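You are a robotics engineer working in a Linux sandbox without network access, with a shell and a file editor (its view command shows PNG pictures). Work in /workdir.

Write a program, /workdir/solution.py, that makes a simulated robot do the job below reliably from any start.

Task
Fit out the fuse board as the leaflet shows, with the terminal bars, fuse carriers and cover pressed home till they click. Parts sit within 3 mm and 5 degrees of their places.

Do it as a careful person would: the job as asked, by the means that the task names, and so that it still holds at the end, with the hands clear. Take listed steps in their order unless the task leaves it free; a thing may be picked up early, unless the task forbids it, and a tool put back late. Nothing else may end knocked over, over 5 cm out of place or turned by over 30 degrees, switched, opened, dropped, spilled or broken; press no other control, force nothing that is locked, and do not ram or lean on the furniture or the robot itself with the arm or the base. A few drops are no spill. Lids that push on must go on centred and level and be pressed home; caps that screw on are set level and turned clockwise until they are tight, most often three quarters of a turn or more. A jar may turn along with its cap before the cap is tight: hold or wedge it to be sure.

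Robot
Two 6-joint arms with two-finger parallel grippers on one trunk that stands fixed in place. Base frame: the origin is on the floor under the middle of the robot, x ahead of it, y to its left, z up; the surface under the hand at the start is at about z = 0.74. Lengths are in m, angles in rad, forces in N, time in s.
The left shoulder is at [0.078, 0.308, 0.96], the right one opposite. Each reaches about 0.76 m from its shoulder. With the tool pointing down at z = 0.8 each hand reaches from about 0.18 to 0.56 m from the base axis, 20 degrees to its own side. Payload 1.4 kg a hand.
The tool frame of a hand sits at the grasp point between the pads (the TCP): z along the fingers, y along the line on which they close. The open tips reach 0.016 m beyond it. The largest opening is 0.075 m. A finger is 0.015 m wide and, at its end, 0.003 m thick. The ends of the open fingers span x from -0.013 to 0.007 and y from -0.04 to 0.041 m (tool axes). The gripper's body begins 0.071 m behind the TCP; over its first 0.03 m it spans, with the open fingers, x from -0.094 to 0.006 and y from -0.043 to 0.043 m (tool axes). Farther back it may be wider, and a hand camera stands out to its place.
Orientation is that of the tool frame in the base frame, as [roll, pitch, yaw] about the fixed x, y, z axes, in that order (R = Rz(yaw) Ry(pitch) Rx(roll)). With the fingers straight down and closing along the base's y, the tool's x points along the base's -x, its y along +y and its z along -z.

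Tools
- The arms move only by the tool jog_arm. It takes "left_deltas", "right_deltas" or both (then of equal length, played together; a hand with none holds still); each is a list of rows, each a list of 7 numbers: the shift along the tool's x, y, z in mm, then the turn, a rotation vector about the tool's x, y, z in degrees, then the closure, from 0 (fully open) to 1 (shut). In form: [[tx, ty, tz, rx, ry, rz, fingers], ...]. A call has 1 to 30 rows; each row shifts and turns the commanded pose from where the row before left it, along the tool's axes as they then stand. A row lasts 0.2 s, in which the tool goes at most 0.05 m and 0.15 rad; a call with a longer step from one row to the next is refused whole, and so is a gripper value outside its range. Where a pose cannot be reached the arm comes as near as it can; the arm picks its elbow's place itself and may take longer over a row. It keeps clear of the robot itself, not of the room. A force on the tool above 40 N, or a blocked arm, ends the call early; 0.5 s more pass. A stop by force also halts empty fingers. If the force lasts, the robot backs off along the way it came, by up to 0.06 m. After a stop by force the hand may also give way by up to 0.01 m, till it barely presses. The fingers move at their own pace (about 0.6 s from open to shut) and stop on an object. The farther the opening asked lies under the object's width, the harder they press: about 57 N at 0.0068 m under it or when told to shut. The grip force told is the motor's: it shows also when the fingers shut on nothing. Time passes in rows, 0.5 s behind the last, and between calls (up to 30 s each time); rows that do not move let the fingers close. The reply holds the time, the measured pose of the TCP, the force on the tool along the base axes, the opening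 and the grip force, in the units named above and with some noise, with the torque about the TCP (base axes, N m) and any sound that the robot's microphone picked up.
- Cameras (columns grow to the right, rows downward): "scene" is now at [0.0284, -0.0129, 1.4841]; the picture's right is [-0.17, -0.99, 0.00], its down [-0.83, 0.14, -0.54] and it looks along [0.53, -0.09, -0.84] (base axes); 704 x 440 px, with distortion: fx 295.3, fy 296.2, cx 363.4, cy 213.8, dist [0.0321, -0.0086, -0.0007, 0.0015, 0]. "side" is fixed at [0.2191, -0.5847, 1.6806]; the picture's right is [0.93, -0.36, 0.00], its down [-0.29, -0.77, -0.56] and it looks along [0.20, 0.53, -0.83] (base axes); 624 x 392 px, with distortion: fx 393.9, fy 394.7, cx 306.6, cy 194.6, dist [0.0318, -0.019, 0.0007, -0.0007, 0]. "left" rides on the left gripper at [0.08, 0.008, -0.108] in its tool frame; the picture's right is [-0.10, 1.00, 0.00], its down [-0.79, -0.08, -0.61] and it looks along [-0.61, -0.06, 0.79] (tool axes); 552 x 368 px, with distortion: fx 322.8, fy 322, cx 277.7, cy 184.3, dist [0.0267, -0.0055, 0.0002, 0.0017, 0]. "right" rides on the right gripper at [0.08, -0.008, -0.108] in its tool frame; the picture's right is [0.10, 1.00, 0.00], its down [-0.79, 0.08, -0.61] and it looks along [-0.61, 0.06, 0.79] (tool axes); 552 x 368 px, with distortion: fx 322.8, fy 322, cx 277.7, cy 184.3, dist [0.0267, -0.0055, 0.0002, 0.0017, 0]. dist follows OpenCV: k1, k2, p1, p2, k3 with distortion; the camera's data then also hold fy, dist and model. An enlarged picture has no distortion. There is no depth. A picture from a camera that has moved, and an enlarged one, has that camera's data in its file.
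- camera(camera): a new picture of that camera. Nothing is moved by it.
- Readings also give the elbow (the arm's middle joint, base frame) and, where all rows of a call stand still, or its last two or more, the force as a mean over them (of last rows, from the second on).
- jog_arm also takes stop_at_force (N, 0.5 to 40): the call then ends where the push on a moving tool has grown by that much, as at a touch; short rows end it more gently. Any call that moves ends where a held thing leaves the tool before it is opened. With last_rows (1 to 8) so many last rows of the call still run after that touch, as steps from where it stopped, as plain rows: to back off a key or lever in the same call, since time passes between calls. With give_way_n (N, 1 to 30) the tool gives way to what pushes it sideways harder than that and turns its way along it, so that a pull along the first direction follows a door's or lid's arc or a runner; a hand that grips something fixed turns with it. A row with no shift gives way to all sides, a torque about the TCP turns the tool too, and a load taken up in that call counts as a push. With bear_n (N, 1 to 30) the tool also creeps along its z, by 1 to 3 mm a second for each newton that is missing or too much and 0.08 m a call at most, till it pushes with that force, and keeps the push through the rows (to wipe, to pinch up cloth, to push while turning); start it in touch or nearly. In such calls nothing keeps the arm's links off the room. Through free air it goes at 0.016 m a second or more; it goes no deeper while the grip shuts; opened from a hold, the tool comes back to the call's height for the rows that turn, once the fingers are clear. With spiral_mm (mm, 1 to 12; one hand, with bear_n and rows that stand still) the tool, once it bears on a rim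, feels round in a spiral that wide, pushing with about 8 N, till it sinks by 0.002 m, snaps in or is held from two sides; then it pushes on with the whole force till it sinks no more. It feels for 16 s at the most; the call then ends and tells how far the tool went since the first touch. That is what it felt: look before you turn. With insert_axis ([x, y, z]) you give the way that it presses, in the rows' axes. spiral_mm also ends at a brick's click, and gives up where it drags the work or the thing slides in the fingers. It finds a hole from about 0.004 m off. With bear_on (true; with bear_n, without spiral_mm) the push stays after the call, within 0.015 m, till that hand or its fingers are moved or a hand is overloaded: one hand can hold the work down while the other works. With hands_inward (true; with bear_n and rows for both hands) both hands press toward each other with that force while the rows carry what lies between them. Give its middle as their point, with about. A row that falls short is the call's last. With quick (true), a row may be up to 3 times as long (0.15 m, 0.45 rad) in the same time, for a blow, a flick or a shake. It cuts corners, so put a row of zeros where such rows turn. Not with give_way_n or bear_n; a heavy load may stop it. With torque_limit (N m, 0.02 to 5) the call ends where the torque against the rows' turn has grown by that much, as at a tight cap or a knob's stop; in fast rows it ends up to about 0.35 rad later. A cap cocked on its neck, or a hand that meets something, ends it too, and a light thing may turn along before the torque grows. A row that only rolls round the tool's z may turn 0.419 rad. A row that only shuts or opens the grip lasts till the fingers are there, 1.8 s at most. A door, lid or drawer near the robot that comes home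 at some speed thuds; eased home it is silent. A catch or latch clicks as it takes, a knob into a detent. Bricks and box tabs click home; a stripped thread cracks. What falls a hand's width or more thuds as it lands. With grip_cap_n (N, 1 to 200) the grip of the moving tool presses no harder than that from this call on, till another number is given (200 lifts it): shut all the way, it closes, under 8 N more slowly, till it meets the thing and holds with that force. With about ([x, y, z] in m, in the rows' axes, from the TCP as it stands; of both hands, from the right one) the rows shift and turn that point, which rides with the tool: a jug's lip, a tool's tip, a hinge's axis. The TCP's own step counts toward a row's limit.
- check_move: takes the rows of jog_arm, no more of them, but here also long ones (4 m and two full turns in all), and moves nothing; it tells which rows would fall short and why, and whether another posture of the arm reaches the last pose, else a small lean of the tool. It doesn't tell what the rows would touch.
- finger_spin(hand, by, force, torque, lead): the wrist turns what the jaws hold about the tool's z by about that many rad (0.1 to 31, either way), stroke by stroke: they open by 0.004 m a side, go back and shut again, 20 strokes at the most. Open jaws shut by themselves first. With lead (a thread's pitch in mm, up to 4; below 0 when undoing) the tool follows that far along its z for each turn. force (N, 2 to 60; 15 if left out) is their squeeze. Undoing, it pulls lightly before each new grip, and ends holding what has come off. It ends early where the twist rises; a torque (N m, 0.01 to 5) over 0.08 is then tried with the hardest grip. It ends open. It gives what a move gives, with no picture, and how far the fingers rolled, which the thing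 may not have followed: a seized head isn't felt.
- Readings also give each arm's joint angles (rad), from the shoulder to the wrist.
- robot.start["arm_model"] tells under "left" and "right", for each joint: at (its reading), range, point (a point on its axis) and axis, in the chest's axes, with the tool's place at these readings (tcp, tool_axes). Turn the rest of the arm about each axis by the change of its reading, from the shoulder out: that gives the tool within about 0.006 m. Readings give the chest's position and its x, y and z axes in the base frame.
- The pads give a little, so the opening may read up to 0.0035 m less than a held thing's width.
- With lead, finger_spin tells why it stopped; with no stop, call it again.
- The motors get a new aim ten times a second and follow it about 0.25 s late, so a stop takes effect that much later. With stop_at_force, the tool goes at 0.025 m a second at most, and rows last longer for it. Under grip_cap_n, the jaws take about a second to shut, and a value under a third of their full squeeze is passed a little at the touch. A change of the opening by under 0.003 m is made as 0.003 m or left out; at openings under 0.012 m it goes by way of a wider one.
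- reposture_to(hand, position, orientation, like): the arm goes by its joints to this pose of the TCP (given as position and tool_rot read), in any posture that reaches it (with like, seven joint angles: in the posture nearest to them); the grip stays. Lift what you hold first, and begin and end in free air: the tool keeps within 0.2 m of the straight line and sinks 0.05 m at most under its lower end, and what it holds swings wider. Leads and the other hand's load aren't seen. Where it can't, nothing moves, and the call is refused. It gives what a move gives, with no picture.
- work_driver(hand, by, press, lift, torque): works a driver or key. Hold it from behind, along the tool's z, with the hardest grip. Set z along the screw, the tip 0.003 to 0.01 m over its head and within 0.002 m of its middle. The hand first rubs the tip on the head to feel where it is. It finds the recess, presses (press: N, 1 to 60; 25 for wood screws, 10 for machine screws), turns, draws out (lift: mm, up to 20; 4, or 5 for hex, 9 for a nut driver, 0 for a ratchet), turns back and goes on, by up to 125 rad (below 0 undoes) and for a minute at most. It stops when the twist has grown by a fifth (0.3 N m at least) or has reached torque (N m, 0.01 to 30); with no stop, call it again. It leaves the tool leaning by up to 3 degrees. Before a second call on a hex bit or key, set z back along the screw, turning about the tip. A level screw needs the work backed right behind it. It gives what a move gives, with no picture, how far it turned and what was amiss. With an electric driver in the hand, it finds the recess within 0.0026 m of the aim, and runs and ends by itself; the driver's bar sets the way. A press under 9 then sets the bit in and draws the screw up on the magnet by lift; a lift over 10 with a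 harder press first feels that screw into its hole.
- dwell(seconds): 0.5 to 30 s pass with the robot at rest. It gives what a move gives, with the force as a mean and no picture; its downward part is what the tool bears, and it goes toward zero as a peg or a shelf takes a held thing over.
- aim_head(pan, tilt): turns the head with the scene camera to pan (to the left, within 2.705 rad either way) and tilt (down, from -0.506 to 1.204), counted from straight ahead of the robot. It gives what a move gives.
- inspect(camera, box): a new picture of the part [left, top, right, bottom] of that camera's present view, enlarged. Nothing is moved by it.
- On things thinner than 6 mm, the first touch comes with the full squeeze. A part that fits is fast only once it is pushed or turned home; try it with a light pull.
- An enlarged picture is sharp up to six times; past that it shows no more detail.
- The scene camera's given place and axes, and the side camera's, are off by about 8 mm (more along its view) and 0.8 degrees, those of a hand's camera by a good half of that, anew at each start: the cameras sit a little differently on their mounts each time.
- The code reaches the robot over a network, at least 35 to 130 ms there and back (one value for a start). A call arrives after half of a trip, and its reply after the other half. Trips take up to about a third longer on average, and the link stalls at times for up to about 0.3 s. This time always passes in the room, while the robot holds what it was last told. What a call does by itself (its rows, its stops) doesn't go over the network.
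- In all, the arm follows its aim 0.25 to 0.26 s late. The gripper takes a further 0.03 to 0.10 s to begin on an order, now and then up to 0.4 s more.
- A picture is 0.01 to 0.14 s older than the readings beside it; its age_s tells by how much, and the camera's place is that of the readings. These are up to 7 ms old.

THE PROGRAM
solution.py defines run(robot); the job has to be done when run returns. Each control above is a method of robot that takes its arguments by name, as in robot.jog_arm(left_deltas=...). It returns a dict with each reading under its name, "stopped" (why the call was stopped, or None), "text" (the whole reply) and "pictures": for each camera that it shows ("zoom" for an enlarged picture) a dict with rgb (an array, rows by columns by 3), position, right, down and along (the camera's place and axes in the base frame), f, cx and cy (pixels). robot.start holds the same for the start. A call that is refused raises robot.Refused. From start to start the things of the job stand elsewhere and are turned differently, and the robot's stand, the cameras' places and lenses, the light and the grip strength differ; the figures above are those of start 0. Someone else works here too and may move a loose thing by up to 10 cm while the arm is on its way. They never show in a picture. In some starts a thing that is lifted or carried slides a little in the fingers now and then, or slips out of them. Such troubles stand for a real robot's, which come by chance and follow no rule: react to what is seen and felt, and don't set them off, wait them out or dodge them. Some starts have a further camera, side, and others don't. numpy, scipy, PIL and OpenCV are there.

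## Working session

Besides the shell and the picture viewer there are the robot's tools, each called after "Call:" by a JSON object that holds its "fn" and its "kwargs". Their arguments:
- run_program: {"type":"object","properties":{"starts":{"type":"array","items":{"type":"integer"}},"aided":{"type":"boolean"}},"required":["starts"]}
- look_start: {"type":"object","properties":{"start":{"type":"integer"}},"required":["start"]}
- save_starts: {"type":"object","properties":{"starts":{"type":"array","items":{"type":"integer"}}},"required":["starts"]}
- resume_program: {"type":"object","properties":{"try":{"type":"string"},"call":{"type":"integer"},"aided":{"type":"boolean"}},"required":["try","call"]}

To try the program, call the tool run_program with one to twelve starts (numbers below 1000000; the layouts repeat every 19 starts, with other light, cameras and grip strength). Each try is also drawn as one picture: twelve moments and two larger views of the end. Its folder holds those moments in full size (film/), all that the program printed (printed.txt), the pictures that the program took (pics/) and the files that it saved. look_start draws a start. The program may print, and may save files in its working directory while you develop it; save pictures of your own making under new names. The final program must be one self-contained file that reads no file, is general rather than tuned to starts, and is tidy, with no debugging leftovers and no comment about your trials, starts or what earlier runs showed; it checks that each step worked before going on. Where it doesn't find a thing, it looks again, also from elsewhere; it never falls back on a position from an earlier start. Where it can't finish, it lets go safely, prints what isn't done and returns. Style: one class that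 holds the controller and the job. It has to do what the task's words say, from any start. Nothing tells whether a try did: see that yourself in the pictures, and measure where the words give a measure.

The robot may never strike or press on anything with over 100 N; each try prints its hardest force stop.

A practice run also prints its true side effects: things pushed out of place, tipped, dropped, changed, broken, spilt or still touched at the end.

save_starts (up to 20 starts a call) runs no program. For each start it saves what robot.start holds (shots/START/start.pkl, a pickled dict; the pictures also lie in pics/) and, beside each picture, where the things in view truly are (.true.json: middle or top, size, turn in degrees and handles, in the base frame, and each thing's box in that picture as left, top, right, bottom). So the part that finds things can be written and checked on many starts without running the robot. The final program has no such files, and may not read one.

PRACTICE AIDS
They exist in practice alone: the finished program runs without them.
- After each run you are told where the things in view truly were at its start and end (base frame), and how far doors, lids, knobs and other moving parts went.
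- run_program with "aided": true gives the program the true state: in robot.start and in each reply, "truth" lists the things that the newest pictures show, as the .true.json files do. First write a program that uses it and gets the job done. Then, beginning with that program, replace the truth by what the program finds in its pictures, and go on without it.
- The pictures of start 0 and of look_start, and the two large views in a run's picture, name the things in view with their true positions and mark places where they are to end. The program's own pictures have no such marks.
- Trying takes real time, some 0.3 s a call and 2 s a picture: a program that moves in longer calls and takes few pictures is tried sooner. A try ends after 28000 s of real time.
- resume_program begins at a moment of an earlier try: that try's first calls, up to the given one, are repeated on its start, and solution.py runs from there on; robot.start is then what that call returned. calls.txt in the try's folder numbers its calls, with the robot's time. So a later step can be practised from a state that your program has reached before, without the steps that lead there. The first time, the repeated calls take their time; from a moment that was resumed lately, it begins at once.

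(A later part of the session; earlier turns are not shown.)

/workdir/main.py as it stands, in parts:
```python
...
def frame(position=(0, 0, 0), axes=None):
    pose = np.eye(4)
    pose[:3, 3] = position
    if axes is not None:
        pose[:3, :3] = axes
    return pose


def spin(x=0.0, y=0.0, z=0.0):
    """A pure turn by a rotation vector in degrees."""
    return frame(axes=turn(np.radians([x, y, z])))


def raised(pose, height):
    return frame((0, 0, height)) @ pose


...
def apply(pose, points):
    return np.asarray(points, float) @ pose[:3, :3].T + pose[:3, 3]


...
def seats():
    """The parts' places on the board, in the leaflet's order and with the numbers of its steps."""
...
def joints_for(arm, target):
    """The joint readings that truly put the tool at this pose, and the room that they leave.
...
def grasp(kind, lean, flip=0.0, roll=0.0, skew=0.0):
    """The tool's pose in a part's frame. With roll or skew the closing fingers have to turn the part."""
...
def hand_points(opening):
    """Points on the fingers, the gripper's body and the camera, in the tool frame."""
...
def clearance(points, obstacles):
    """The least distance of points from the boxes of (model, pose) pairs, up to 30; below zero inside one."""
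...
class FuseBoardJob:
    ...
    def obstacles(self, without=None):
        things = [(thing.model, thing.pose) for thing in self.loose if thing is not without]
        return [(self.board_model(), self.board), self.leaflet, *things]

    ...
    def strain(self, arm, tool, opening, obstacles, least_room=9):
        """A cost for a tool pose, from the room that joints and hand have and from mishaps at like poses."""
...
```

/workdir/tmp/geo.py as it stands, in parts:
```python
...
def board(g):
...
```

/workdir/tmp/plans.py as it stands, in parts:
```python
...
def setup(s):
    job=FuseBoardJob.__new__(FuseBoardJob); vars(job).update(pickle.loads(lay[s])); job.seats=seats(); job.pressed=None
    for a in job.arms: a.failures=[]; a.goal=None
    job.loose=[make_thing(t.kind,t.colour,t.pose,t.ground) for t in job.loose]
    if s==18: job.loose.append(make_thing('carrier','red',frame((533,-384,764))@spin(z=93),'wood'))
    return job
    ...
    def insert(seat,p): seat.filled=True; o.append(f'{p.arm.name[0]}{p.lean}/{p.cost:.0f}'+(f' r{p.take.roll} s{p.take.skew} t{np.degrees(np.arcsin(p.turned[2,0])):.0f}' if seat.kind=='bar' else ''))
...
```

```bash
cd /workdir; cat n.sh; ls runs | tail -30; ls tmp; cat tmp/pp.sh; cat tmp/ed.py
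```

```text
#!/bin/bash
# n.sh RUN [from-call] [to-call] : notes without tracebacks (RUN may be 026_start20)
grep -v "^ *File\|^    \+[^ 0-9]\|^Trace" $(ls -d runs/$1* | head -1)/notes.txt | awk -v f=${2:-0} -v t=${3:-99999} '($1+0>=f && $1+0<=t) || $1+0==0' | sed 's/; the commanded pose is now the measured one//; s/(the readings are from after the stop)//; s/the force on the tool passed its limit/FORCE/' | cut -c1-170
027_start42
027_start43
027_start44
027_start45
027_start46
027_start47
028_start48
028_start49
028_start50
028_start51
028_start52
028_start53
028_start54
028_start55
028_start56
029_start57
029_start58
029_start61
029_start64
029_start66
029_start69
029_start73
029_start75
030_start73
031_start76
031_start77
031_start78
031_start80
031_start83
031_start84
G.pkl
a.png
a1.png
aims.py
b.png
b1.png
b2.png
b3.png
barfit.py
barstat.py
bl.py
blk.py
boards.pkl
bundle0.py
bundle1.py
bundle2.py
c13.py
c14.py
c15.py
cal1.py
cal2.py
cal3.py
cal4.py
cal5.py
calls.py
carstat.py
e1.py
e30.py
e31.py
ed.py
eps.py
eye.py
final_v1.py
fr.py
geo.py
heldstat.py
jerr.py
lay.pkl
lay.py
lay2.pkl
lay2.py
leaf.py
maps.py
meas.py
p1.txt
p2.txt
plans.py
pp.sh
reach.py
rect.py
reg.py
s1.py
s_prep.py
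src_029
src_031
st.py
surv.py
surv2.py
t.py
tips.py
tr.py
trace.py
tri.py
views.pkl
cd /workdir; export OMP_NUM_THREADS=1 OPENBLAS_NUM_THREADS=1
python3 tmp/plans.py 0 1 2 3 4 5 6 7 8 $@ > tmp/p1.txt & python3 tmp/plans.py 9 10 11 12 13 14 15 16 17 18 $@ > tmp/p2.txt; wait; cat tmp/p1.txt tmp/p2.txt
def sub(f,a,b):
    f='/workdir/src/'+f; s=open(f).read(); assert s.count(a)==1,(f,a,s.count(a)); open(f,'w').write(s.replace(a,b))
def block(f,a,b,new):
    f='/workdir/src/'+f; s=open(f).read(); i=s.index(a); j=s.index(b,i+1); open(f,'w').write(s[:i]+new+s[j:])
```

```bash
cd /workdir; cat tmp/plans.py; cat tmp/barstat.py; cat tmp/carstat.py; python3 tmp/barstat.py 031 029 | head -120
```

```text
import sys; sys.path.insert(0,'/workdir')
import main; from main import *
import pickle,time
main.note=lambda *a:None
np.set_printoptions(precision=0,suppress=True,linewidth=200)
lay=pickle.load(open('/workdir/tmp/lay2.pkl','rb'))
def setup(s):
    job=FuseBoardJob.__new__(FuseBoardJob); vars(job).update(pickle.loads(lay[s])); job.seats=seats(); job.pressed=None
    for a in job.arms: a.failures=[]; a.goal=None
    job.loose=[make_thing(t.kind,t.colour,t.pose,t.ground) for t in job.loose]
    if s==18: job.loose.append(make_thing('carrier','red',frame((533,-384,764))@spin(z=93),'wood'))
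    return job
def desc(p):
    t=getattr(p,'take',p); g=t.grip; return f'{p.arm.name[0]} {getattr(p,"lean",0)} r{np.degrees(np.arcsin(abs(g[2,1]))):.0f} s{getattr(t,"skew",0)} room{joints_for(p.arm,p.thing.pose@g)[1]:.0f} c{p.cost:.0f}'
if __name__=='__main__':
  kinds=[a for a in sys.argv[1:] if not a.isdigit()] or list(KINDS)
  for s in [int(a) for a in sys.argv[1:] if a.isdigit()]:
    job=setup(s); o=[]
    def put_down(arm,spot): p=job.last; o.append(f'[relay {p.thing.pose[:2,3]} {desc(p)} to {p.spot[:2,3]} {heading(p.spot):.0f}]'); p.thing.pose=p.spot; job.loose.append(p.thing)
    def drag(p): o.append(f'[DRAG {p.thing.pose[:2,3]} {desc(p)} by {p.shift[:2]}]'); p.thing.pose=frame(p.shift)@p.thing.pose
    def pick(p): job.loose=[t for t in job.loose if t is not p.thing]; job.working=p.arm; job.last=p; p.arm.held=Record(pose=np.eye(4)); return True
    def insert(seat,p): seat.filled=True; o.append(f'{p.arm.name[0]}{p.lean}/{p.cost:.0f}'+(f' r{p.take.roll} s{p.take.skew} t{np.degrees(np.arcsin(p.turned[2,0])):.0f}' if seat.kind=='bar' else ''))
    job.put_down,job.drag,job.pick,job.insert=put_down,drag,pick,insert
    t=time.time()
    for seat in job.seats:
        if seat.kind not in kinds:
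            seat.filled=True; job.loose.remove([t for t in job.loose if (t.kind,t.colour)==(seat.kind,seat.colour)][0]) if 0 else None
            job.loose=[t for t in job.loose if t.kind!=seat.kind]; continue
        try: job.fill(seat)
        except RuntimeError as e: o.append(f'FAIL {e};')
    print(s,*o,f't={time.time()-t:.0f}',flush=True)
import glob,re,sys
for f in sum((sorted(glob.glob(f'/workdir/runs/{p}*/notes.txt')) for p in sys.argv[1:]),[]):
    out=None
    for l in open(f):
        w=l.split()
        if ' == ' in l:
            if out and len(out)>1: print(f.split('/')[-2][-3:],*out)
            out=[' '.join(w[3:]).replace('terminal ','').replace('.00','')+':'] if ('bar' in w or 'relay' in w or 'drag' in w) else None
        elif out and len(w)>2:
            if w[2]=='gripped': out.append(f'grip z{w[5][:-1]} o{w[-1][:-1]}')
            if w[2]=='held' and not any('held' in o for o in out): out.append('held '+' '.join(w[4:]))
            if w[2]=='bear' and w[3]=='4': out.append('B'+re.findall(r'\[(.*?)\]',l)[-2].split()[2]+'*'*('True' in l))
            if w[2]=='bear' and w[3] not in('4','2') and 'True' in l: out.append('snap@'+w[3])
            if w[2].lower()=='mishap' and out[-1]!='!'+' '.join(w[5:8]): out.append('!'+' '.join(w[5:8]))
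            if w[2]=='dragged': out.append(' '.join(w[2:6]))
    if out and len(out)>1: print(f.split('/')[-2][-3:],*out)
import glob,re,sys
kinds=[a for a in sys.argv[1:] if a.isalpha()] or ['carrier']
for f in sum((sorted(glob.glob(f'/workdir/runs/{p}*/notes.txt')) for p in sys.argv[1:] if not p.isalpha()),[]):
    out=None
    for l in list(open(f))+['0 0 == end']:
        w=l.split()
        if ' == ' in l:
            if out and len(out)>1: print(f.split('/')[-2][-3:],*out)
            out=[re.sub(r'\w+ (carrier|shield) of way |terminal |\.00| 0 0 .*','',' '.join(w[3:]))[:34]+':'] if any(k in w for k in kinds) else None
        elif out and len(w)>2:
            if w[2]=='bear':
                v=[np for np in re.findall(r'\[(.*?)\]',l)]; a=[float(x) for x in v[0].split()]; m=[float(x) for x in v[2].split()]
                out.append(w[3]+('~' if any(a) else '')+f'({m[2]:.0f}'+(f',y{m[1]:.0f}' if abs(m[1])>2.5 else '')+(f',x{m[0]:.0f}' if abs(m[0])>3.5 else '')+')'+'*'*('True' in l))
            if w[2]=='seated': v=re.findall(r'\[(.*?)\]',l)[0].split(); out.append(f'S q{w[4]} z{v[2]} p{v[3]} r{v[4]}')
            if w[2]=='TEXT' and 'stopped' in l: out.append('BLK' if 'blocked' in l else 'FRC')
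            if w[2].lower()=='mishap' and out[-1]!='!'+' '.join(w[5:8]): out.append('!'+' '.join(w[5:8]))
t76 relay [651.2 -396.2] right -20 14 0 26 91.46 [360.0 -120.0] -45: grip z1.4 o9.5 held 0.98 [0.0 -1.8 1.1 0.6 0.2 -0.0]
t76 bar 1 left -20 0 0 24 35.92: grip z-0.3 o9.2 held 1.00 [0.1 0.4 0.1 -0.5 0.1 0.1] B5.6 B4.8
t76 bar 2 right 35 -20 -20 30 87: grip z2.7 o8.8 held 0.57 [0.1 -1.8 -1.0 1.3 3.5 0.5] B8.8 B8.2 B9.7 B6.0 B9.2 B9.8 B9.6 B8.4 B7.0 B8.7 B8.9 B8.3 !bar 2 is
t76 bar 2 right -30 20 0 28 82.58: !bar is not
t76 bar 2 right -30 14 0 26 89.41: grip z1.9 o9.5 held 1.00 [0.0 0.1 -0.9 1.0 1.4 -0.4] B3.1
t76 push bar 1 left [0.0 -30.0 0.0] 17.70: B2.7 snap@15
t76 push bar 2 left [0.0 -45.0 0.0] 12.97: B2.3 snap@10
t76 relay [758.9 306.5] left 56 0 0 74.50 65.83 [470.0 300.0] 45: grip z-2.6 o59.4 held 1.00 [0.0 0.5 -1.0 -0.5 -0.1 -0.1]
t77 relay [630.7 -238.0] right -10 14 0 26 81.03 [405.0 -120.0] 0: grip z2.2 o9.2 held 0.95 [0.0 -0.0 -0.2 0.2 1.0 -0.1]
t77 bar 1 left 25 0 0 24 32: grip z0.2 o9.0 held 1.00 [-0.1 -0.3 -0.1 0.2 0.3 -0.5] B7.7 B7.8 B8.6 B3.6
t77 drag [770.8 -265.5] right [-120.0 0.2 -0.0]: dragged [-118.4 0.7 -1.5]
t77 bar 2 right 35 -14 -20 30 74.55: grip z0.1 o9.0 held 0.95 [0.3 -4.8 0.1 -1.0 -1.0 0.4] B9.3 B9.6 B9.3 B9.2 B9.5 B9.1 B9.1 B8.8 B6.5 B9.6 B8.6 B8.7 !bar 2 is
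t77 bar 2 right -30 14 0 26 82.36: grip z-0.4 o9.5 held 0.95 [0.1 -0.2 0.3 1.0 1.7 -0.4] B4.0
t77 push bar 1 left [0.0 -25.0 0.0] 17.62: B2.3 snap@15
t77 push bar 2 right [0.0 -35.0 0.0] 16.98: B3.6 snap@15
t78 relay [587.3 -290.0] right 0 8 0 24 76.60 [405.0 -120.0] 0: grip z-0.8 o9.4 held 1.00 [-0.0 0.0 -1.4 -0.4 0.5 0.4]
t78 bar 1 left 25 0 0 24 38: grip z1.1 o9.0 held 0.91 [0.1 -1.0 -0.1 0.4 0.2 -0.2] B5.6 B3.6
t78 bar 2 right 35 20 0 28 92.34: grip z-0.0 o9.0 held 0.79 [0.1 -1.4 -1.2 2.5 1.1 0.0] !arm cannot reach !bar 2 is
t78 bar 2 right -20 -20 0 26 107.92: grip z1.4 o9.4 held 0.65 [0.0 -0.6 -0.9 -1.2 2.4 0.0] !arm cannot reach !bar 2 is
t78 bar 2 right -30 20 -35 48 139.47: !bar cannot be
t78 bar 2 right 35 14 20 30 163.48: grip z2.2 o9.0 held 0.84 [0.2 -1.1 -2.8 -0.5 -4.0 0.8] !arm cannot reach !bar 2 is
t78 bar 2 right 35 20 0 28 198.48: grip z2.8 o9.0 held 0.67 [0.1 -1.4 -2.0 2.9 -2.2 -0.3] !arm cannot reach !bar 2 is
t78 bar 2 right 35 20 0 28 238.48: grip z1.7 o9.0 held 0.77 [-0.2 -2.2 -1.1 3.2 3.7 -0.2] B10.7 B8.6 B9.5 !arm cannot reach !bar 2 is
t78 relay [666.7 -373.6] right 48 0 20 32 192.20 [360.0 -120.0] 45: grip z-1.2 o9.0 held 0.92 [0.2 2.7 -1.4 -0.1 0.0 0.3]
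t78 bar 2 right -30 0 0 24 129.77: grip z1.4 o9.4 held 0.95 [-0.1 0.7 -0.6 0.5 -0.1 0.0] B2.3
t78 push bar 1 left [0.0 -30.0 0.0] 17.74: B3.0 snap@10
t78 push bar 2 left [0.0 -45.0 0.0] 13.18: B3.2 snap@10
t78 relay [659.5 327.9] left 40 0 0 74.50 53.25 [470.0 300.0] 0: grip z1.8 o59.3 held 0.98 [0.2 -0.2 -0.6 0.1 0.0 0.2]
t80 relay [668.9 -197.0] right 30 -20 0 28 103.75 [405.0 -120.0] 0: grip z1.8 o9.1 held 0.76 [-0.1 -0.9 -0.3 1.2 -1.7 -0.4]
t80 bar 1 left 35 0 0 24 43: grip z0.0 o9.1 held 0.83 [-0.2 -1.3 -0.3 0.6 -0.2 -0.3] B7.8 B8.3 B8.2 B4.3
t80 bar 2 right 35 -20 -20 30 91.09: grip z1.8 o8.8 held 0.95 [-0.1 -2.9 -2.1 -2.1 -1.5 -0.2] B10.0 B8.3 !arm cannot reach B7.1 B9.5 B7.9 !arm cannot reach !bar 2 is
t80 relay [711.4 -394.8] right 48 -20 0 28 120.55 [360.0 -120.0] 0: !bar is not
t80 relay [711.4 -394.8] right 40 -20 -20 30 146.28 [405.0 -120.0] 0: !bar is not
t80 relay [711.4 -394.8] right 48 -20 0 28 175.55 [360.0 -120.0] 0: !bar is not
t80 relay [711.4 -394.8] right 40 -20 -20 30 202.09 [405.0 -120.0] 0: !bar is not
t80 relay [711.4 -394.8] right 48 -20 0 28 230.55 [360.0 -120.0] 0: !bar is not
t80 relay [711.4 -394.7] right 40 -20 -20 30 256.81 [405.0 -120.0] 0: !bar is not
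t83 relay [690.7 -196.4] right 30 20 20 32 116.03 [360.0 -120.0] -45: grip z0.6 o9.0 held 0.78 [0.2 -1.5 -1.6 1.1 0.9 0.1]
t83 bar 1 left -10 0 0 24 36.08: grip z0.1 o9.3 held 0.97 [-0.0 0.0 0.5 -0.7 0.0 -0.2] B2.8
t83 relay [748.8 -347.3] right 48 -20 -50 46 141.23 [360.0 -120.0] -90: grip z2.4 o0.0 !missed the brass !bar cannot be
t84 relay [658.6 -251.0] right 0 20 0 26 94 [360.0 -60.0] -45: !bar is not
t84 relay [742.3 -272.1] right 48 -20 -35 38 146.65 [360.0 -60.0] -45: !bar cannot be
t84 relay [742.3 -272.2] right 48 -20 -35 38 187.82 [360.0 -60.0] -45: !bar cannot be
t84 relay [742.1 -267.7] right 48 -20 -35 38 227.64 [360.0 -60.0] -45: grip z3.0 o0.0 !missed the brass
t84 drag [756.9 -265.1] right [-52.4 29.3 -0.0]: dragged [-48.8 24.7 0.1]
t84 relay [706.2 -243.5] right 40 -20 0 28 107.83 [360.0 -60.0] -45: grip z1.2 o8.9 held 0.78 [0.2 -0.8 -0.7 2.3 -1.3 0.4]
t84 bar 1 left -20 0 0 24 40.50: grip z0.4 o9.2 held 0.95 [0.2 0.1 -0.2 0.1 0.1 0.0] B4.3 !no brass bar
t57 relay [641.7 -390.9] right -10 14 0 26 91.29 [360.0 -60.0] -45: !bar is not
t57 relay [579.7 -319.4] right -10 0 0 24 52.20 [360.0 -60.0] -45: grip z1.9 o9.0 held 0.88 [0.0 -0.7 -0.1 0.1 0.0 -0.1]
t57 bar 1 left -20 0 0 24 34.50: grip z-0.2 o9.2 held 1.00 [0.1 0.2 0.2 0.3 0.0 -0.1] B6.5 B1.3
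t57 bar 2 right 35 -20 -20 30 87: grip z1.9 o8.8 held 0.83 [0.2 -2.9 0.2 -3.6 -0.9 -0.2] B8.4 B8.4 B9.1 B7.8 B7.7 !bar 2 does
t57 bar 2 right -35 20 0 28 67.54: grip z0.7 o8.8 held 0.76 [0.1 2.2 -0.9 0.5 0.1 1.0] B12.3 B6.8* B12.2* B12.8* B14.3* !bar 2 does
t57 bar 2 right 35 -20 0 28 65.17: !bar is not
t57 bar 2 right 35 -20 0 28 65.12: !bar is not
t57 bar 2 right 35 -20 0 28 65.12: !bar is not
t57 bar 2 right 35 -20 0 28 75.21: !bar is not
t58 relay [627.9 -246.2] right 0 20 0 26 81.90 [360.0 -120.0] -45: grip z0.7 o9.1 held 0.81 [-0.1 0.0 -1.4 -1.8 -0.4 -0.1]
t58 bar 1 left -20 0 0 24 30.52: grip z-0.4 o9.3 held 1.00 [0.1 0.2 0.0 -0.0 0.1 -0.1] B0.8
t58 drag [767.7 -275.9] right [-120.0 2.9 -0.0]: dragged [-117.2 3.5 -0.8]
t58 bar 2 right 35 -14 -20 30 74.16: grip z-1.0 o9.0 held 0.91 [0.0 1.1 -0.4 -1.8 -0.3 -0.6] B7.7 B6.2 B4.9 B0.2
t58 push bar 1 left [0.0 -25.0 0.0] 17.59: B1.1 snap@17
t58 push bar 2 left [0.0 -45.0 0.0] 11.68: B0.5 snap@11
t61 relay [655.0 -201.6] right 30 -20 0 28 103.38 [360.0 -60.0] -45: grip z2.4 o9.0 held 0.95 [-0.3 -0.5 -1.7 -0.9 -0.6 -0.0]
t61 bar 1 left -20 0 0 24 41.06: grip z2.0 o9.2 held 1.00 [0.0 -0.3 -0.2 0.1 0.0 -0.2] B1.1
t61 bar 2 right 35 -20 -20 30 92.90: grip z2.4 o8.9 held 0.95 [0.5 -2.6 0.0 -3.4 -0.8 -1.2] B1.9
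t61 push bar 1 left [0.0 -35.0 0.0] 17.69: B2.2 snap@11
t61 push bar 2 left [5.9 -44.7 14.2] 12.67: B2.2 snap@11
t64 relay [687.5 -204.5] right -10 -20 0 26 113.28 [405.0 -120.0] 0: !bar is not
t64 relay [687.6 -204.5] right -10 -20 0 26 103.30 [405.0 -120.0] 0: grip z0.7 o8.9 held 0.96 [0.2 -0.3 -0.2 -1.3 1.5 -0.0]
t64 bar 1 left 20 0 0 24 36.34: grip z-1.0 o9.1 held 1.00 [-0.2 -1.3 -0.2 0.2 0.1 -0.2] B6.3 B6.6 B6.6 B7.0 B7.1 !bar 1 does
t64 bar 1 left 30 0 0 24 24.50: grip z2.5 o8.9 held 0.96 [0.0 0.5 0.1 0.8 0.2 -0.0] B-0.7
t64 drag [749.7 -353.5] right [-88.8 14.3 -0.0]: dragged [-84.4 12.6 4.0]
t64 bar 2 right 30 -20 0 28 63.41: !bar is not
t64 bar 2 right 35 -14 -20 30 67.77: grip z2.7 o8.9 held 0.88 [-0.0 0.5 -1.0 -3.3 -0.5 0.1] B5.6 B2.5
t64 push bar 1 left [0.0 -30.0 0.0] 17.67: B1.8 snap@11
t64 push bar 2 left [0.0 -45.0 0.0] 12.49: B0.8 snap@11
t66 relay [659.5 -168.9] right 40 0 -20 30 87.80 [405.0 -60.0] 0: grip z1.3 o9.1 held 1.00 [-0.1 2.6 0.7 -0.9 -0.1 -1.4]
t66 bar 1 left 25 0 0 24 38: grip z2.4 o9.1 held 1.00 [-0.3 0.0 -0.4 -0.5 -0.1 -0.0] B6.9 B7.4 B8.7 B11.4 B11.0 !bar 1 does
t66 bar 1 left 25 0 0 24 28: grip z0.9 o9.1 held 1.00 [-0.0 0.3 -0.8 -1.9 -0.0 -0.2] B1.0
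t66 bar 2 right 35 -20 -35 40 97.50: grip z0.1 o8.8 held 0.89 [-0.1 -2.1 2.0 -3.9 0.3 -1.0] B9.1 B3.2
t66 push bar 1 left [0.0 -30.0 0.0] 17.71: B2.2 snap@17
t66 push bar 2 left [0.0 -45.0 0.0] 13.15: B1.4*
t69 relay [563.8 -291.4] right 0 0 0 24 57.25 [360.0 -60.0] -45: grip z2.5 o9.1 held 0.85 [0.2 -0.7 1.4 -1.9 0.1 0.1]
t69 bar 1 left -10 0 0 24 35.50: grip z1.6 o9.2 held 1.00 [0.0 -1.3 2.0 -0.7 -0.1 -0.2] B5.5 B7.8 B7.8 B7.9 B7.5 !bar 1 does
t69 bar 1 left -10 0 0 24 26.01: grip z1.1 o9.2 held 1.00 [-0.2 0.6 0.6 0.8 -0.0 0.1] B5.1 B5.5 B5.5 B7.6 B7.7 !bar 1 does
t69 bar 1 left -10 0 0 24 25.63: !bar is not
t69 bar 1 left -10 -8 0 24 37.63: grip z1.1 o9.3 held 0.92 [-0.0 -0.4 -0.0 -1.6 0.6 -0.2] B5.6 B6.3 B3.7 B5.4 B5.4 !bar 1 does
t69 bar 1 left -10 -8 0 24 37.73: grip z1.1 o9.3 held 0.92 [0.1 -0.6 0.1 -1.8 0.4 0.1] B-1.6
t69 bar 2 right -35 0 0 24 53.47: grip z-0.2 o9.3 held 1.00 [-0.1 -0.5 0.2 0.5 -0.0 -0.0] B0.4
t69 push bar 1 left [0.0 -30.0 0.0] 17.74: B2.2 snap@11
t69 push bar 2 left [0.0 -45.0 0.0] 13.16: B2.0 snap@11
t73 relay [712.9 -263.8] right 48 0 50 64 117.51 [360.0 -120.0] -45: grip z2.5 o8.9 held 0.85 [0.0 -2.8 -0.9 1.2 -0.0 0.6]
t73 bar 1 left -25 0 0 24 31: !do not get
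t73 bar 1 left -25 0 0 24 21: !do not get
t73 bar 1 left -25 0 0 24 21: !do not get
t73 bar 1 left -25 0 0 24 21: !do not get
t73 bar 1 left -25 0 0 24 21: !do not get
t73 bar 1 left -25 0 0 24 21: !do not get
t75 relay [690.0 -174.4] right 44 -20 0 28 107.32 [405.0 0.0] 0: grip z2.1 o8.8 held 0.90 [-0.0 -1.1 -0.7 -1.6 -1.2 -0.1]
t75 bar 1 left 35 0 0 24 37.80: grip z0.5 o8.8 held 1.00 [-0.2 0.1 -1.4 -0.6 0.2 -0.0] B5.1 B0.9
t75 bar 2 right 35 20 35 40 108.04: grip z1.5 o8.8 held 0.94 [-0.1 4.1 0.3 -1.2 0.2 0.7] B5.6 B8.8 B7.7 B7.4 B7.7 !bar 2 does !arm cannot reach
```

```bash
cd /workdir; python3 tmp/carstat.py 031 carrier | cut -c1-260
```

```text
t76 1 right 52: 4(9) 11(4) S q0.90 z3.2 p-0.9 r0.9
t76 2 right 48: 4(10) 11(5) 11~(6,x4) BLK 11~(5,x4) S q0.93 z2.8 p-1.7 r0.0
t76 3 right 40: 4(8) 11(6) 11~(6) 11~(4,x-4) S q0.71 z1.7 p-4.0 r-0.7
t76 4 right 35: 4(11) 11(5) 11~(6) 11~(4) S q0.95 z4.5 p2.3 r1.1
t76 push 1 left [0.0 -15.0 0.0] 20.48: 4(5) 10(6) 10~(6,y-4) 10~(6) 15(3)* S q1.00 z1.1 p-0.3 r-0.9
t76 push 2 left [0.0 -30.0 0.0] 20.03: 4(6) 10(6) 10~(6,y-5) 10~(6) 15(5) 15~(4,y-6) 15~(3)* S q0.69 z0.6 p-0.4 r0.4
t76 push 3 left [0.0 -30.0 0.0] 19.55: 4(6) 10(6) 10~(6,y-5) 10~(5) 15(4)* S q0.00 z-0.2 p-0.4 r-0.5
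t76 push 4 left [0.0 -30.0 0.0] 19.06: 4(5) 10(6) 10~(6,y-3) 10~(6) 15(3)* S q0.00 z-0.0 p-0.4 r-0.0
t76 5 right 30: 4(11) 11(6) 11~(5) 11~(4) S q1.00 z3.8 p1.4 r0.4
t76 6 right 25: 4(6) 11(6) 11~(6) 11~(5) S q0.85 z3.9 p1.3 r-0.3
t76 7 right 20: 4(10) 11(7) 11~(7) 11~(6) 11~(6) 11~(6) 16(6) 16~(5) 16~(3) S q1.00 z1.0 p0.3 r-0.4
t76 8 right 20: 4(11) 11(7) 11~(8) 11~(6) 11~(7,y3) 11~(6) 16(8) 16~(8) 16~(7) 16~(7,y3) 16~(7) S q0.64 z2.9 p0.1 r-1.8
t76 push 5 right [0.0 -35.0 0.0] 18.02: 4(6) 10(6) 10~(6) 10~(6) 15(3)* S q1.00 z0.2 p-0.5 r-0.1
t76 push 6 right [0.0 -30.0 0.0] 18.52: 4(5) 10(6) 10~(6) 10~(6,y3) 15(3)* S q0.85 z0.0 p-2.1 r-0.1
t76 push 8 right [0.0 -20.0 0.0] 19.52: 4(5) 10(6) 10~(6) 10~(6,y3) 15(7) 15~(7) 15~(7,y4) 20(5)* S q0.84 z1.1 p-0.2 r0.3
t77 1 right 52: 4(11) 11(5) S q0.00 z-1.2 p-7.9 r-4.1
t77 2 right 48: 4(9) 11(5) S q1.00 z3.1 p-2.1 r-0.3
t77 3 right 40: 4(10) 11(7) 11~(7) 11~(5,x-5) 11~(7) 11~(6,y-3) 16(3)* S q0.00 z-0.4 p1.5 r-0.5
t77 4 right 35: 4(8) 11(6) 11~(6) 11~(4) S q0.89 z3.0 p4.3 r0.4
t77 push 1 left [0.0 -20.0 0.0] 20.37: 4(5) 10(5) 10~(5) 10~(4,y3) 15(4,y3) 15~(5) 15~(2,y8) S q0.22 z3.0 p0.5 r0.3 !carrier of way
t77 push 1 left [0.0 -10.0 0.0] 20.36: 4(4) 10(5) 10~(5,y-4) 10~(5) 15(5) 15~(5,y-4) 15~(5) 20(6) 20~(6,y-6) 20~(5) 25(5) 25~(6,y-7) 25~(5) 30(1,y-3,x-4) 30~(4,y-7) 30~(1) S q0.21 z1.1 p-0.0 r-1.0 !carrier of way
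t77 push 1 left [-3.3 -24.9 -14.8] 20.: 4(2) 10(3) 10~(3) 10~(3) 15(3) 15~(3,y-3) 15~(3,y3) 20(3) 20~(4,y-3) 20~(2,y4,x-4) 25(3,x-5) 25~(3,y-3,x-6) 25~(2,y4,x-5) 30(-1,x-7) 30~(-1,y-3,x-8) 30~(-2,y4,x-7) S q0.25 z2.0 p0.3 r-0.1 !carrier of way
t77 push 1 left [2.6 -19.9 14.8] 20.35: 4(3) 10(4) 10~(3,y-3) 10~(3) 15(4) 15~(4,y-3) 15~(3) 20(4) 20~(4,y-3) 20~(2,y3) 25(3,x-4) 25~(4,y-3,x-6) 25~(3,y4,x-4) 30(-1,x-6) 30~(-0,y-4,x-7) 30~(-1,y4,x-6) S q0.17 z1.2 p-1.1 r0.3 !carrier of way
t77 push 1 right [-11.8 -43.9 -28.4] 1: 4(4) BLK 10(2,y15) S q0.25 z1.4 p0.9 r-0.1 !carrier of way
t77 push 1 right [-5.9 -44.7 -14.2] 12: 4(2) 10(2) 10~(2) 10~(3,y3) BLK 15(2) BLK 15~(3) BLK 15~(2) BLK 20(2) BLK 20~(2) BLK 20~(2) BLK 25(3,x-5) BLK 25~(2,x-8) BLK 25~(3,x-6) BLK 30(2,x-10) BLK 30~(2,x-17) S q0.22 z1.5 p0.5 r-0.3 !carrier of way
t77 push 1 left [-1.3 -9.9 -15.0] 20.3: 4(3) 10(3) 10~(3) 10~(3) 15(4) 15~(4) 15~(4,y3) 20(4) 20~(5,y-3) 20~(4,y3) 25(4) 25~(5,y-4) 25~(3,y4) 30(3) 30~(4,y-4) 30~(2,y4,x-4) S q0.35 z1.3 p-0.1 r-0.5 !carrier of way
t78 1 right 52: 4(20,y3,x4) 4(20,y5,x5) 4(20,y5,x5) !arm cannot reach !carrier of way 2(3)
t78 1 right 52: 4(20,y4,x5) 4(8) 11(8) 11~(8) BLK 11~(5) 11~(7,x-5) 11~(6,y-3) BLK 16(4) S q1.00 z2.9 p-2.6 r-1.2
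t78 2 right 48: 4(12) 11(7) 11~(7) BLK 11~(5) S q0.81 z2.2 p-1.8 r-1.0
t78 3 right 44: 4(8) 11(8) 11~(8) BLK 11~(6) 11~(7) 11~(7) BLK 16(1)* S q1.00 z-0.0 p0.5 r0.2
t78 4 right 40: 4(10) 11(7) 11~(7) BLK 11~(4) S q0.57 z0.7 p-0.7 r-0.7
t78 push 1 left [0.0 -15.0 0.0] 20.53: 4(6) 10(7) 10~(7,y-4) 10~(7) 15(8) 15~(8,y-4) 15~(8) 20(6)* S q1.00 z1.2 p-0.1 r-0.7
t78 push 2 left [0.0 -20.0 0.0] 20.07: 4(7) 10(7) 10~(7,y-5) 10~(7) 15(8) 15~(8,y-7) 15~(8) 20(5)* S q1.00 z1.1 p-0.5 r0.0
t78 push 4 left [0.0 -30.0 0.0] 19.12: 4(6) 10(6) 10~(6,y-3) 10~(6) 15(4)* S q0.86 z0.2 p-2.0 r0.2
t78 5 right 35: 4(8) 11(7) 11~(7) 11~(5) 11~(6) 11~(6,y-4) 16(3)* S q1.00 z0.9 p0.4 r1.2
t78 6 right 30: 4(7) 11(7) 11~(7) 11~(6) 11~(7) 11~(6,y-4) 16(4)* S q0.86 z0.6 p-0.2 r0.4
t78 7 right 25: 4(9) 11(8) 11~(8) 11~(7) 11~(7) 11~(7,y-3) 16(8) 16~(5)* S q1.00 z0.3 p-0.2 r-1.2
t78 8 right 20: 4(5) 11(6) 11~(6) 11~(5) 11~(5,y3) 11~(5) 16(2)* S q0.97 z-0.4 p-2.6 r0.2
```

```bash
cd /workdir; cat > tmp/t.py <<'E'
import sys; sys.path.insert(0,'/workdir/tmp')
from plans import *
for s in (0,3,7,12):
    job=setup(s); bar=[t for t in job.loose if t.kind=='bar'][0]
    for seat in job.seats[:2]:
        goal=job.board@seat.pose; around=job.obstacles(bar); o=[]
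        for number,lean in product((0,1),(-45,-40,-35,-30,-25,-20,-15,-10,0)):
            for tilt in (0,2,4,6,8,12):
                best=None
                for flip,sg in product((0,180),(1,-1)):
                    turned = spin(z=flip) @ frame((0, 0, 0.09 * abs(tilt))) @ spin(y=tilt*sg)
                    tool = raised(goal @ turned @ grasp('bar', lean), 3)
                    c=job.strain(job.arms[number],tool,12,around)
                    if c<np.inf and (best is None or c<best[0]): best=(c,joints_for(job.arms[number],raised(tool,10))[1],clearance(apply(tool,hand_points(12)),around))
                if best and best[1]>11: o.append(f'{"LR"[number]}{lean} t{tilt} room{best[1]:.0f} gap{best[2]:.0f};'); break
        print(s,seat.name,*o)
E
python3 tmp/t.py; ./n.sh 031_start84 | grep -n "==\|MISHAP\|survey" | head -40; ls runs/031_start84
```

```text
0 terminal bar 1 L-40 t4 room17 gap3; L-35 t4 room16 gap6; L-30 t4 room13 gap8; L-25 t6 room18 gap8; L-20 t6 room15 gap8; L-15 t8 room19 gap8; L-10 t8 room14 gap8; L0 t12 room13 gap8;
0 terminal bar 2 R-40 t4 room11 gap2; R-35 t6 room14 gap2; R-30 t8 room18 gap8; R-25 t8 room13 gap8; R-20 t12 room17 gap8; R-15 t12 room16 gap8; R-10 t12 room12 gap8;
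3 terminal bar 1 L-40 t12 room22 gap3; L-35 t12 room22 gap5; L-30 t12 room21 gap8; L-25 t12 room20 gap8; L-20 t12 room17 gap8; L-15 t12 room14 gap8;
3 terminal bar 2 R-40 t2 room15 gap2; R-35 t2 room11 gap2; R-30 t4 room14 gap8; R-25 t6 room16 gap8; R-20 t8 room18 gap8; R-15 t8 room13 gap8; R-10 t12 room15 gap8;
7 terminal bar 1 L-40 t0 room12 gap3; L-35 t2 room17 gap6; L-30 t2 room14 gap8; L-25 t4 room18 gap8; L-20 t4 room15 gap8; L-15 t6 room18 gap8; L-10 t6 room14 gap8; L0 t12 room14 gap8;
7 terminal bar 2 R-40 t0 room14 gap2; R-35 t2 room17 gap2; R-30 t2 room12 gap8; R-25 t4 room14 gap8; R-20 t6 room14 gap8; R-15 t8 room12 gap8;
12 terminal bar 1 L-40 t4 room11 gap3; L-35 t6 room17 gap6; L-30 t6 room15 gap8; L-25 t6 room13 gap8; L-20 t8 room18 gap8; L-15 t8 room14 gap8; L-10 t12 room22 gap8; L0 t12 room16 gap8;
12 terminal bar 2 R-40 t6 room17 gap1; R-35 t6 room14 gap2; R-30 t8 room17 gap8; R-25 t8 room13 gap8; R-20 t12 room15 gap8; R-15 t12 room13 gap8; R-10 t12 room11 gap8;
4:  22    17 survey 19 of 19
12:  37    78 == relay [658.6 -251.0] right 0 20 0 26.00 94.00 [360.0 -60.0] -45.00
14:  40    92 MISHAP the brass bar is not where it was
15:  46   102 survey 18 of 19
17:  47   119 == relay [746.9 -266.1] right 48 -20 -50 46.00 165.51 [360.0 -60.0] -45.00
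19:  51   133 == relay [743.5 -269.1] right 48 -20 -35 38.00 151.84 [360.0 -60.0] -45.00
21:  54   138 == relay [742.3 -272.9] right 48 -20 -35 38.00 147.56 [360.0 -60.0] -45.00
23:  57   142 == relay [742.1 -272.2] right 48 -20 -35 38.00 146.59 [360.0 -60.0] -45.00
25:  59   146 == relay [742.4 -272.0] right 48 -20 -35 38.00 147.69 [360.0 -60.0] -45.00
27:  61   149 == relay [742.3 -272.1] right 48 -20 -35 38.00 146.65 [360.0 -60.0] -45.00
29:  63   152 MISHAP the brass bar cannot be got at
30:  70   163 survey 18 of 19
32:  71   181 == relay [746.9 -266.1] right 48 -20 -50 46.00 180.77 [360.0 -60.0] -45.00
34:  75   194 == relay [743.4 -270.4] right 48 -20 -35 38.00 191.00 [360.0 -60.0] -45.00
36:  78   199 == relay [741.8 -272.1] right 48 -20 -35 38.00 187.44 [360.0 -60.0] -45.00
38:  81   204 == relay [742.7 -272.6] right 48 -20 -35 38.00 188.58 [360.0 -60.0] -45.00
40:  83   207 == relay [742.6 -271.6] right 48 -20 -35 38.00 188.39 [360.0 -60.0] -45.00
42:  85   211 == relay [742.3 -272.2] right 48 -20 -35 38.00 187.82 [360.0 -60.0] -45.00
44:  87   215 MISHAP the brass bar cannot be got at
45:  94   225 survey 18 of 19
47:  95   243 == relay [746.9 -266.1] right 48 -20 -50 46.00 195.27 [360.0 -60.0] -45.00
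49:  99   256 == relay [743.1 -270.2] right 44 -20 -50 46.00 213.48 [360.0 -60.0] -45.00
51: 102   261 == relay [742.1 -267.7] right 48 -20 -35 38.00 227.64 [360.0 -60.0] -45.00
57: 110   275 MISHAP the fingers missed the brass bar
58: 117   286 survey 18 of 19
60: 118   303 == drag [756.9 -265.1] right [-52.4 29.3 -0.0]
68: 131   331 == relay [706.2 -243.5] right 40 -20 0 28.00 107.83 [360.0 -60.0] -45.00
79: 151   376 == terminal bar 1 left -20 0 0 24.00 40.50
101: 184   447 MISHAP there is no brass bar to be seen
102: 191   457 survey 17 of 18
104: 192   475 MISHAP there is no brass bar to be seen
105: 196   476 survey 17 of 18
107: 197   494 MISHAP there is no brass bar to be seen
108: 200   494 survey 17 of 18
110: 201   512 MISHAP there is no brass bar to be seen
111: 204   512 survey 17 of 18
113: 205   530 MISHAP there is no brass bar to be seen
114: 208   530 survey 17 of 18
116: 209   548 MISHAP there is no brass bar to be seen
117: 212   548 survey 17 of 18
calls.txt
film
film.png
log.pkl
notes.txt
pics
printed.txt
solution.py
```

```bash
cd /workdir; ./n.sh 031_start78 | grep -n -B22 -A6 "cannot reach" | sed -n '/carrier of way 1/,$p' | head -20;  ./n.sh 031_start78 | awk '/== green carrier/{f=1} f{print; n++} n>75{exit}' | cut -c1-150
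```

```text
557- 808  1576 MISHAP the green carrier of way 1 is not in
558- 813  1590   settle [-1.1 0.9 -1.2]
559- 814  1591   settle [-1.1 0.9 -1.3]
560- 815  1593   settle [-1.1 0.4 -1.3]
561- 816  1595   settle [-0.3 -0.7 -0.4]
562- 818  1600 bear 2 [0.0 0.0] [2.2 -0.1 0.4] [2.1 -0.7 3.0] [-0.0 -0.1 -0.0] None
 738  1446 == green carrier of way 1 right 52 0 0 34.00 57.25
 744  1461 loose 0.75 0.73 [-3.0 -3.5 -2.4 0.3 0.0 0.9]
 745  1463   settle [-0.5 1.1 -0.5]
 746  1463 loose 0.71 0.58 [-1.0 0.9 -2.2 -0.1 0.0 0.7]
 747  1466   settle [1.6 0.0 1.3]
 748  1468   settle [0.3 1.0 -0.4]
 749  1470 gripped [0.3 1.0 -0.4] 19.10
 751  1472 held 0.45 0.38 [0.4 -0.1 -1.6 0.8 -0.2 0.3]
 751  1472 held 0.72 0.43 [0.1 3.8 -2.3 1.4 -0.6 -0.2]
 756  1486   settle [0.1 -1.5 -1.9]
 757  1486 held 0.70 0.65 [0.3 0.1 -1.8 0.7 0.2 0.9]
 757  1486 held 0.82 0.81 [0.0 3.0 -0.9 5.0 0.1 0.6]
 757  1486 board 0.86 0.62 [-1.9 0.9 2.3 -0.1 0.2 -0.2] [0.1 0.1 0.2 0.1 0.1 0.1]
 758  1489   settle [0.1 -0.1 2.3]
 759  1489 held 0.70 0.63 [0.3 0.1 -1.8 0.7 0.2 0.7]
 759  1489 held 0.84 0.81 [-0.1 2.5 -0.8 5.1 -0.4 0.4]
 759  1489 board 0.86 0.68 [-2.0 0.5 1.0 -0.2 0.0 -0.0] [0.1 0.1 0.2 0.1 0.1 0.1]
 759  1489 off [2.0 0.6 27.2]
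 760  1492   settle [0.0 -1.2 -1.8]
 761  1494   settle [0.1 0.4 1.7]
 763  1499 bear 4 [0.0 0.0] [1.0 -0.1 7.4] [4.3 3.4 20.0] [-0.6 -1.9 1.1] False
 764  1502   settle [0.3 -0.3 0.1]
 765  1502 held 0.74 0.70 [0.4 0.0 -1.8 0.7 0.1 0.8]
 765  1502 held 0.85 0.81 [0.2 2.4 -0.9 4.8 0.1 0.5]
 765  1502 board 0.87 0.58 [-0.8 0.6 0.1 -0.2 0.0 -0.1] [0.1 0.2 0.3 0.1 0.1 0.1]
 766  1505   settle [0.7 -1.9 -1.5]
 767  1507   settle [-1.0 -0.5 -0.9]
 768  1509   settle [-0.1 0.0 1.7]
 769  1509 held 0.80 0.68 [0.4 0.1 -1.8 0.8 -0.0 0.6]
 769  1509 held 0.86 0.76 [0.3 1.1 -0.2 5.7 0.0 0.5]
 769  1509 board 0.87 0.61 [0.0 0.2 -0.0 -0.1 0.0 -0.1] [0.1 0.2 0.2 0.1 0.1 0.1]
 769  1509 off [-0.1 0.1 25.7]
 771  1516 bear 4 [0.0 0.0] [-3.2 -4.7 5.4] [5.2 4.7 20.0] [-0.6 -1.9 1.1] False
 772  1519   settle [-1.9 1.4 -0.2]
 773  1519 held 0.70 0.67 [0.4 -0.0 -1.8 0.8 -0.0 0.8]
 773  1519 held 0.78 0.74 [0.2 1.8 -0.5 5.3 -0.0 0.6]
 773  1519 board 0.88 0.61 [0.2 0.9 -0.8 -0.2 -0.0 -0.0] [0.1 0.1 0.2 0.1 0.1 0.1]
 774  1522   settle [-2.3 1.7 0.4]
 775  1524   settle [-0.9 1.3 0.9]
 776  1526   settle [-0.3 1.5 -0.1]
 777  1527   settle [-0.1 0.1 -1.9]
 778  1527 held 0.62 0.55 [0.3 0.0 -1.8 0.7 -0.1 0.6]
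 778  1527 held 0.76 0.68 [-0.1 6.1 -2.0 3.9 -0.6 0.1]
 778  1527 board 0.85 0.58 [1.7 1.5 -0.7 -0.2 0.1 -0.2] [0.1 0.1 0.2 0.1 0.1 0.1]
 778  1527 off [-1.7 1.7 21.2]
 779  1530   settle [-0.9 0.6 -2.3]
 780  1532   settle [-0.3 0.4 -1.1]
 782  1538 bear 4 [0.0 0.0] [-0.5 -0.5 6.4] [4.6 4.8 19.9] [-1.0 -2.0 1.3] False
 783  1541   settle [0.9 -1.0 0.3]
 784  1541 held 0.76 0.74 [0.4 -0.3 -1.9 0.4 -0.0 0.8]
 784  1541 held 0.90 0.83 [-0.0 4.2 -1.4 4.6 -0.4 0.3]
 784  1541 board 0.88 0.58 [-1.1 -0.5 -0.3 -0.1 -0.0 0.0] [0.1 0.1 0.2 0.1 0.1 0.1]
 785  1544   settle [0.1 -1.4 -1.5]
 786  1546   settle [0.5 -0.1 2.6]
 787  1546 held 0.75 0.67 [0.4 0.1 -1.8 0.8 0.0 0.7]
 787  1546 held 0.85 0.88 [0.0 3.1 -1.0 5.0 -0.4 0.4]
 787  1546 board 0.86 0.58 [-0.4 -0.9 0.8 -0.0 0.1 -0.1] [0.1 0.2 0.2 0.1 0.1 0.1]
 787  1546 off [4.7 -0.6 27.3]
 787  1546 mishap the right arm cannot reach [502. 125. 841.]
 788  1549 mishap the right arm cannot reach [502. 121. 846.]
 791  1553 mishap the right arm cannot reach [498. 123. 846.]
 792  1555 mishap the right arm cannot reach [505. 123. 846.]
 795  1558 mishap the right arm cannot reach [500. 125. 846.]
 798  1562 mishap the right arm cannot reach [500. 121. 846.]
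 801  1566 mishap the right arm cannot reach [503. 125. 846.]
 804  1570 mishap the right arm cannot reach [503. 121. 846.]
 807  1574 mishap the right arm cannot reach [502. 123. 846.]
 808  1576 MISHAP the green carrier of way 1 is not in
 813  1590   settle [-1.1 0.9 -1.2]
 814  1591   settle [-1.1 0.9 -1.3]
 815  1593   settle [-1.1 0.4 -1.3]
 816  1595   settle [-0.3 -0.7 -0.4]
 818  1600 bear 2 [0.0 0.0] [2.2 -0.1 0.4] [2.1 -0.7 3.0] [-0.0 -0.1 -0.0] None
 819  1601 eased [1.9 -1.0 2.2]
 826  1610 survey 9 of 9
 827  1620 checkpoint
```

```bash
cd /workdir; cat runs/031_start84/printed.txt | tail -30 | cut -c1-400; ls runs/031_start84/film
```

```text
terminal bar 1: the brass bar is not where it was
terminal bar 1: the brass bar cannot be got at
terminal bar 1: the brass bar cannot be got at
terminal bar 1: the fingers missed the brass bar
terminal bar 2: there is no brass bar to be seen
terminal bar 2: there is no brass bar to be seen
terminal bar 2: there is no brass bar to be seen
terminal bar 2: there is no brass bar to be seen
terminal bar 2: there is no brass bar to be seen
terminal bar 2: there is no brass bar to be seen
terminal bar 2: there is no brass bar to be seen
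Stopping: the terminal bar 2 could not be fitted.
Not done: terminal bar 1, terminal bar 2, green shield of way 1, red shield of way 2, white shield of way 3, blue shield of way 4, red shield of way 5, yellow shield of way 6, white shield of way 7, blue shield of way 8, green carrier of way 1, red carrier of way 2, white carrier of way 3, blue carrier of way 4, red carrier of way 5, yellow carrier of way 6, white carrier of way 7, blue carrier of
00_0s.png
01_17s.png
02_67s.png
03_96s.png
04_129s.png
05_155s.png
06_203s.png
07_256s.png
08_322s.png
09_384s.png
10_475s.png
11_565s.png
```

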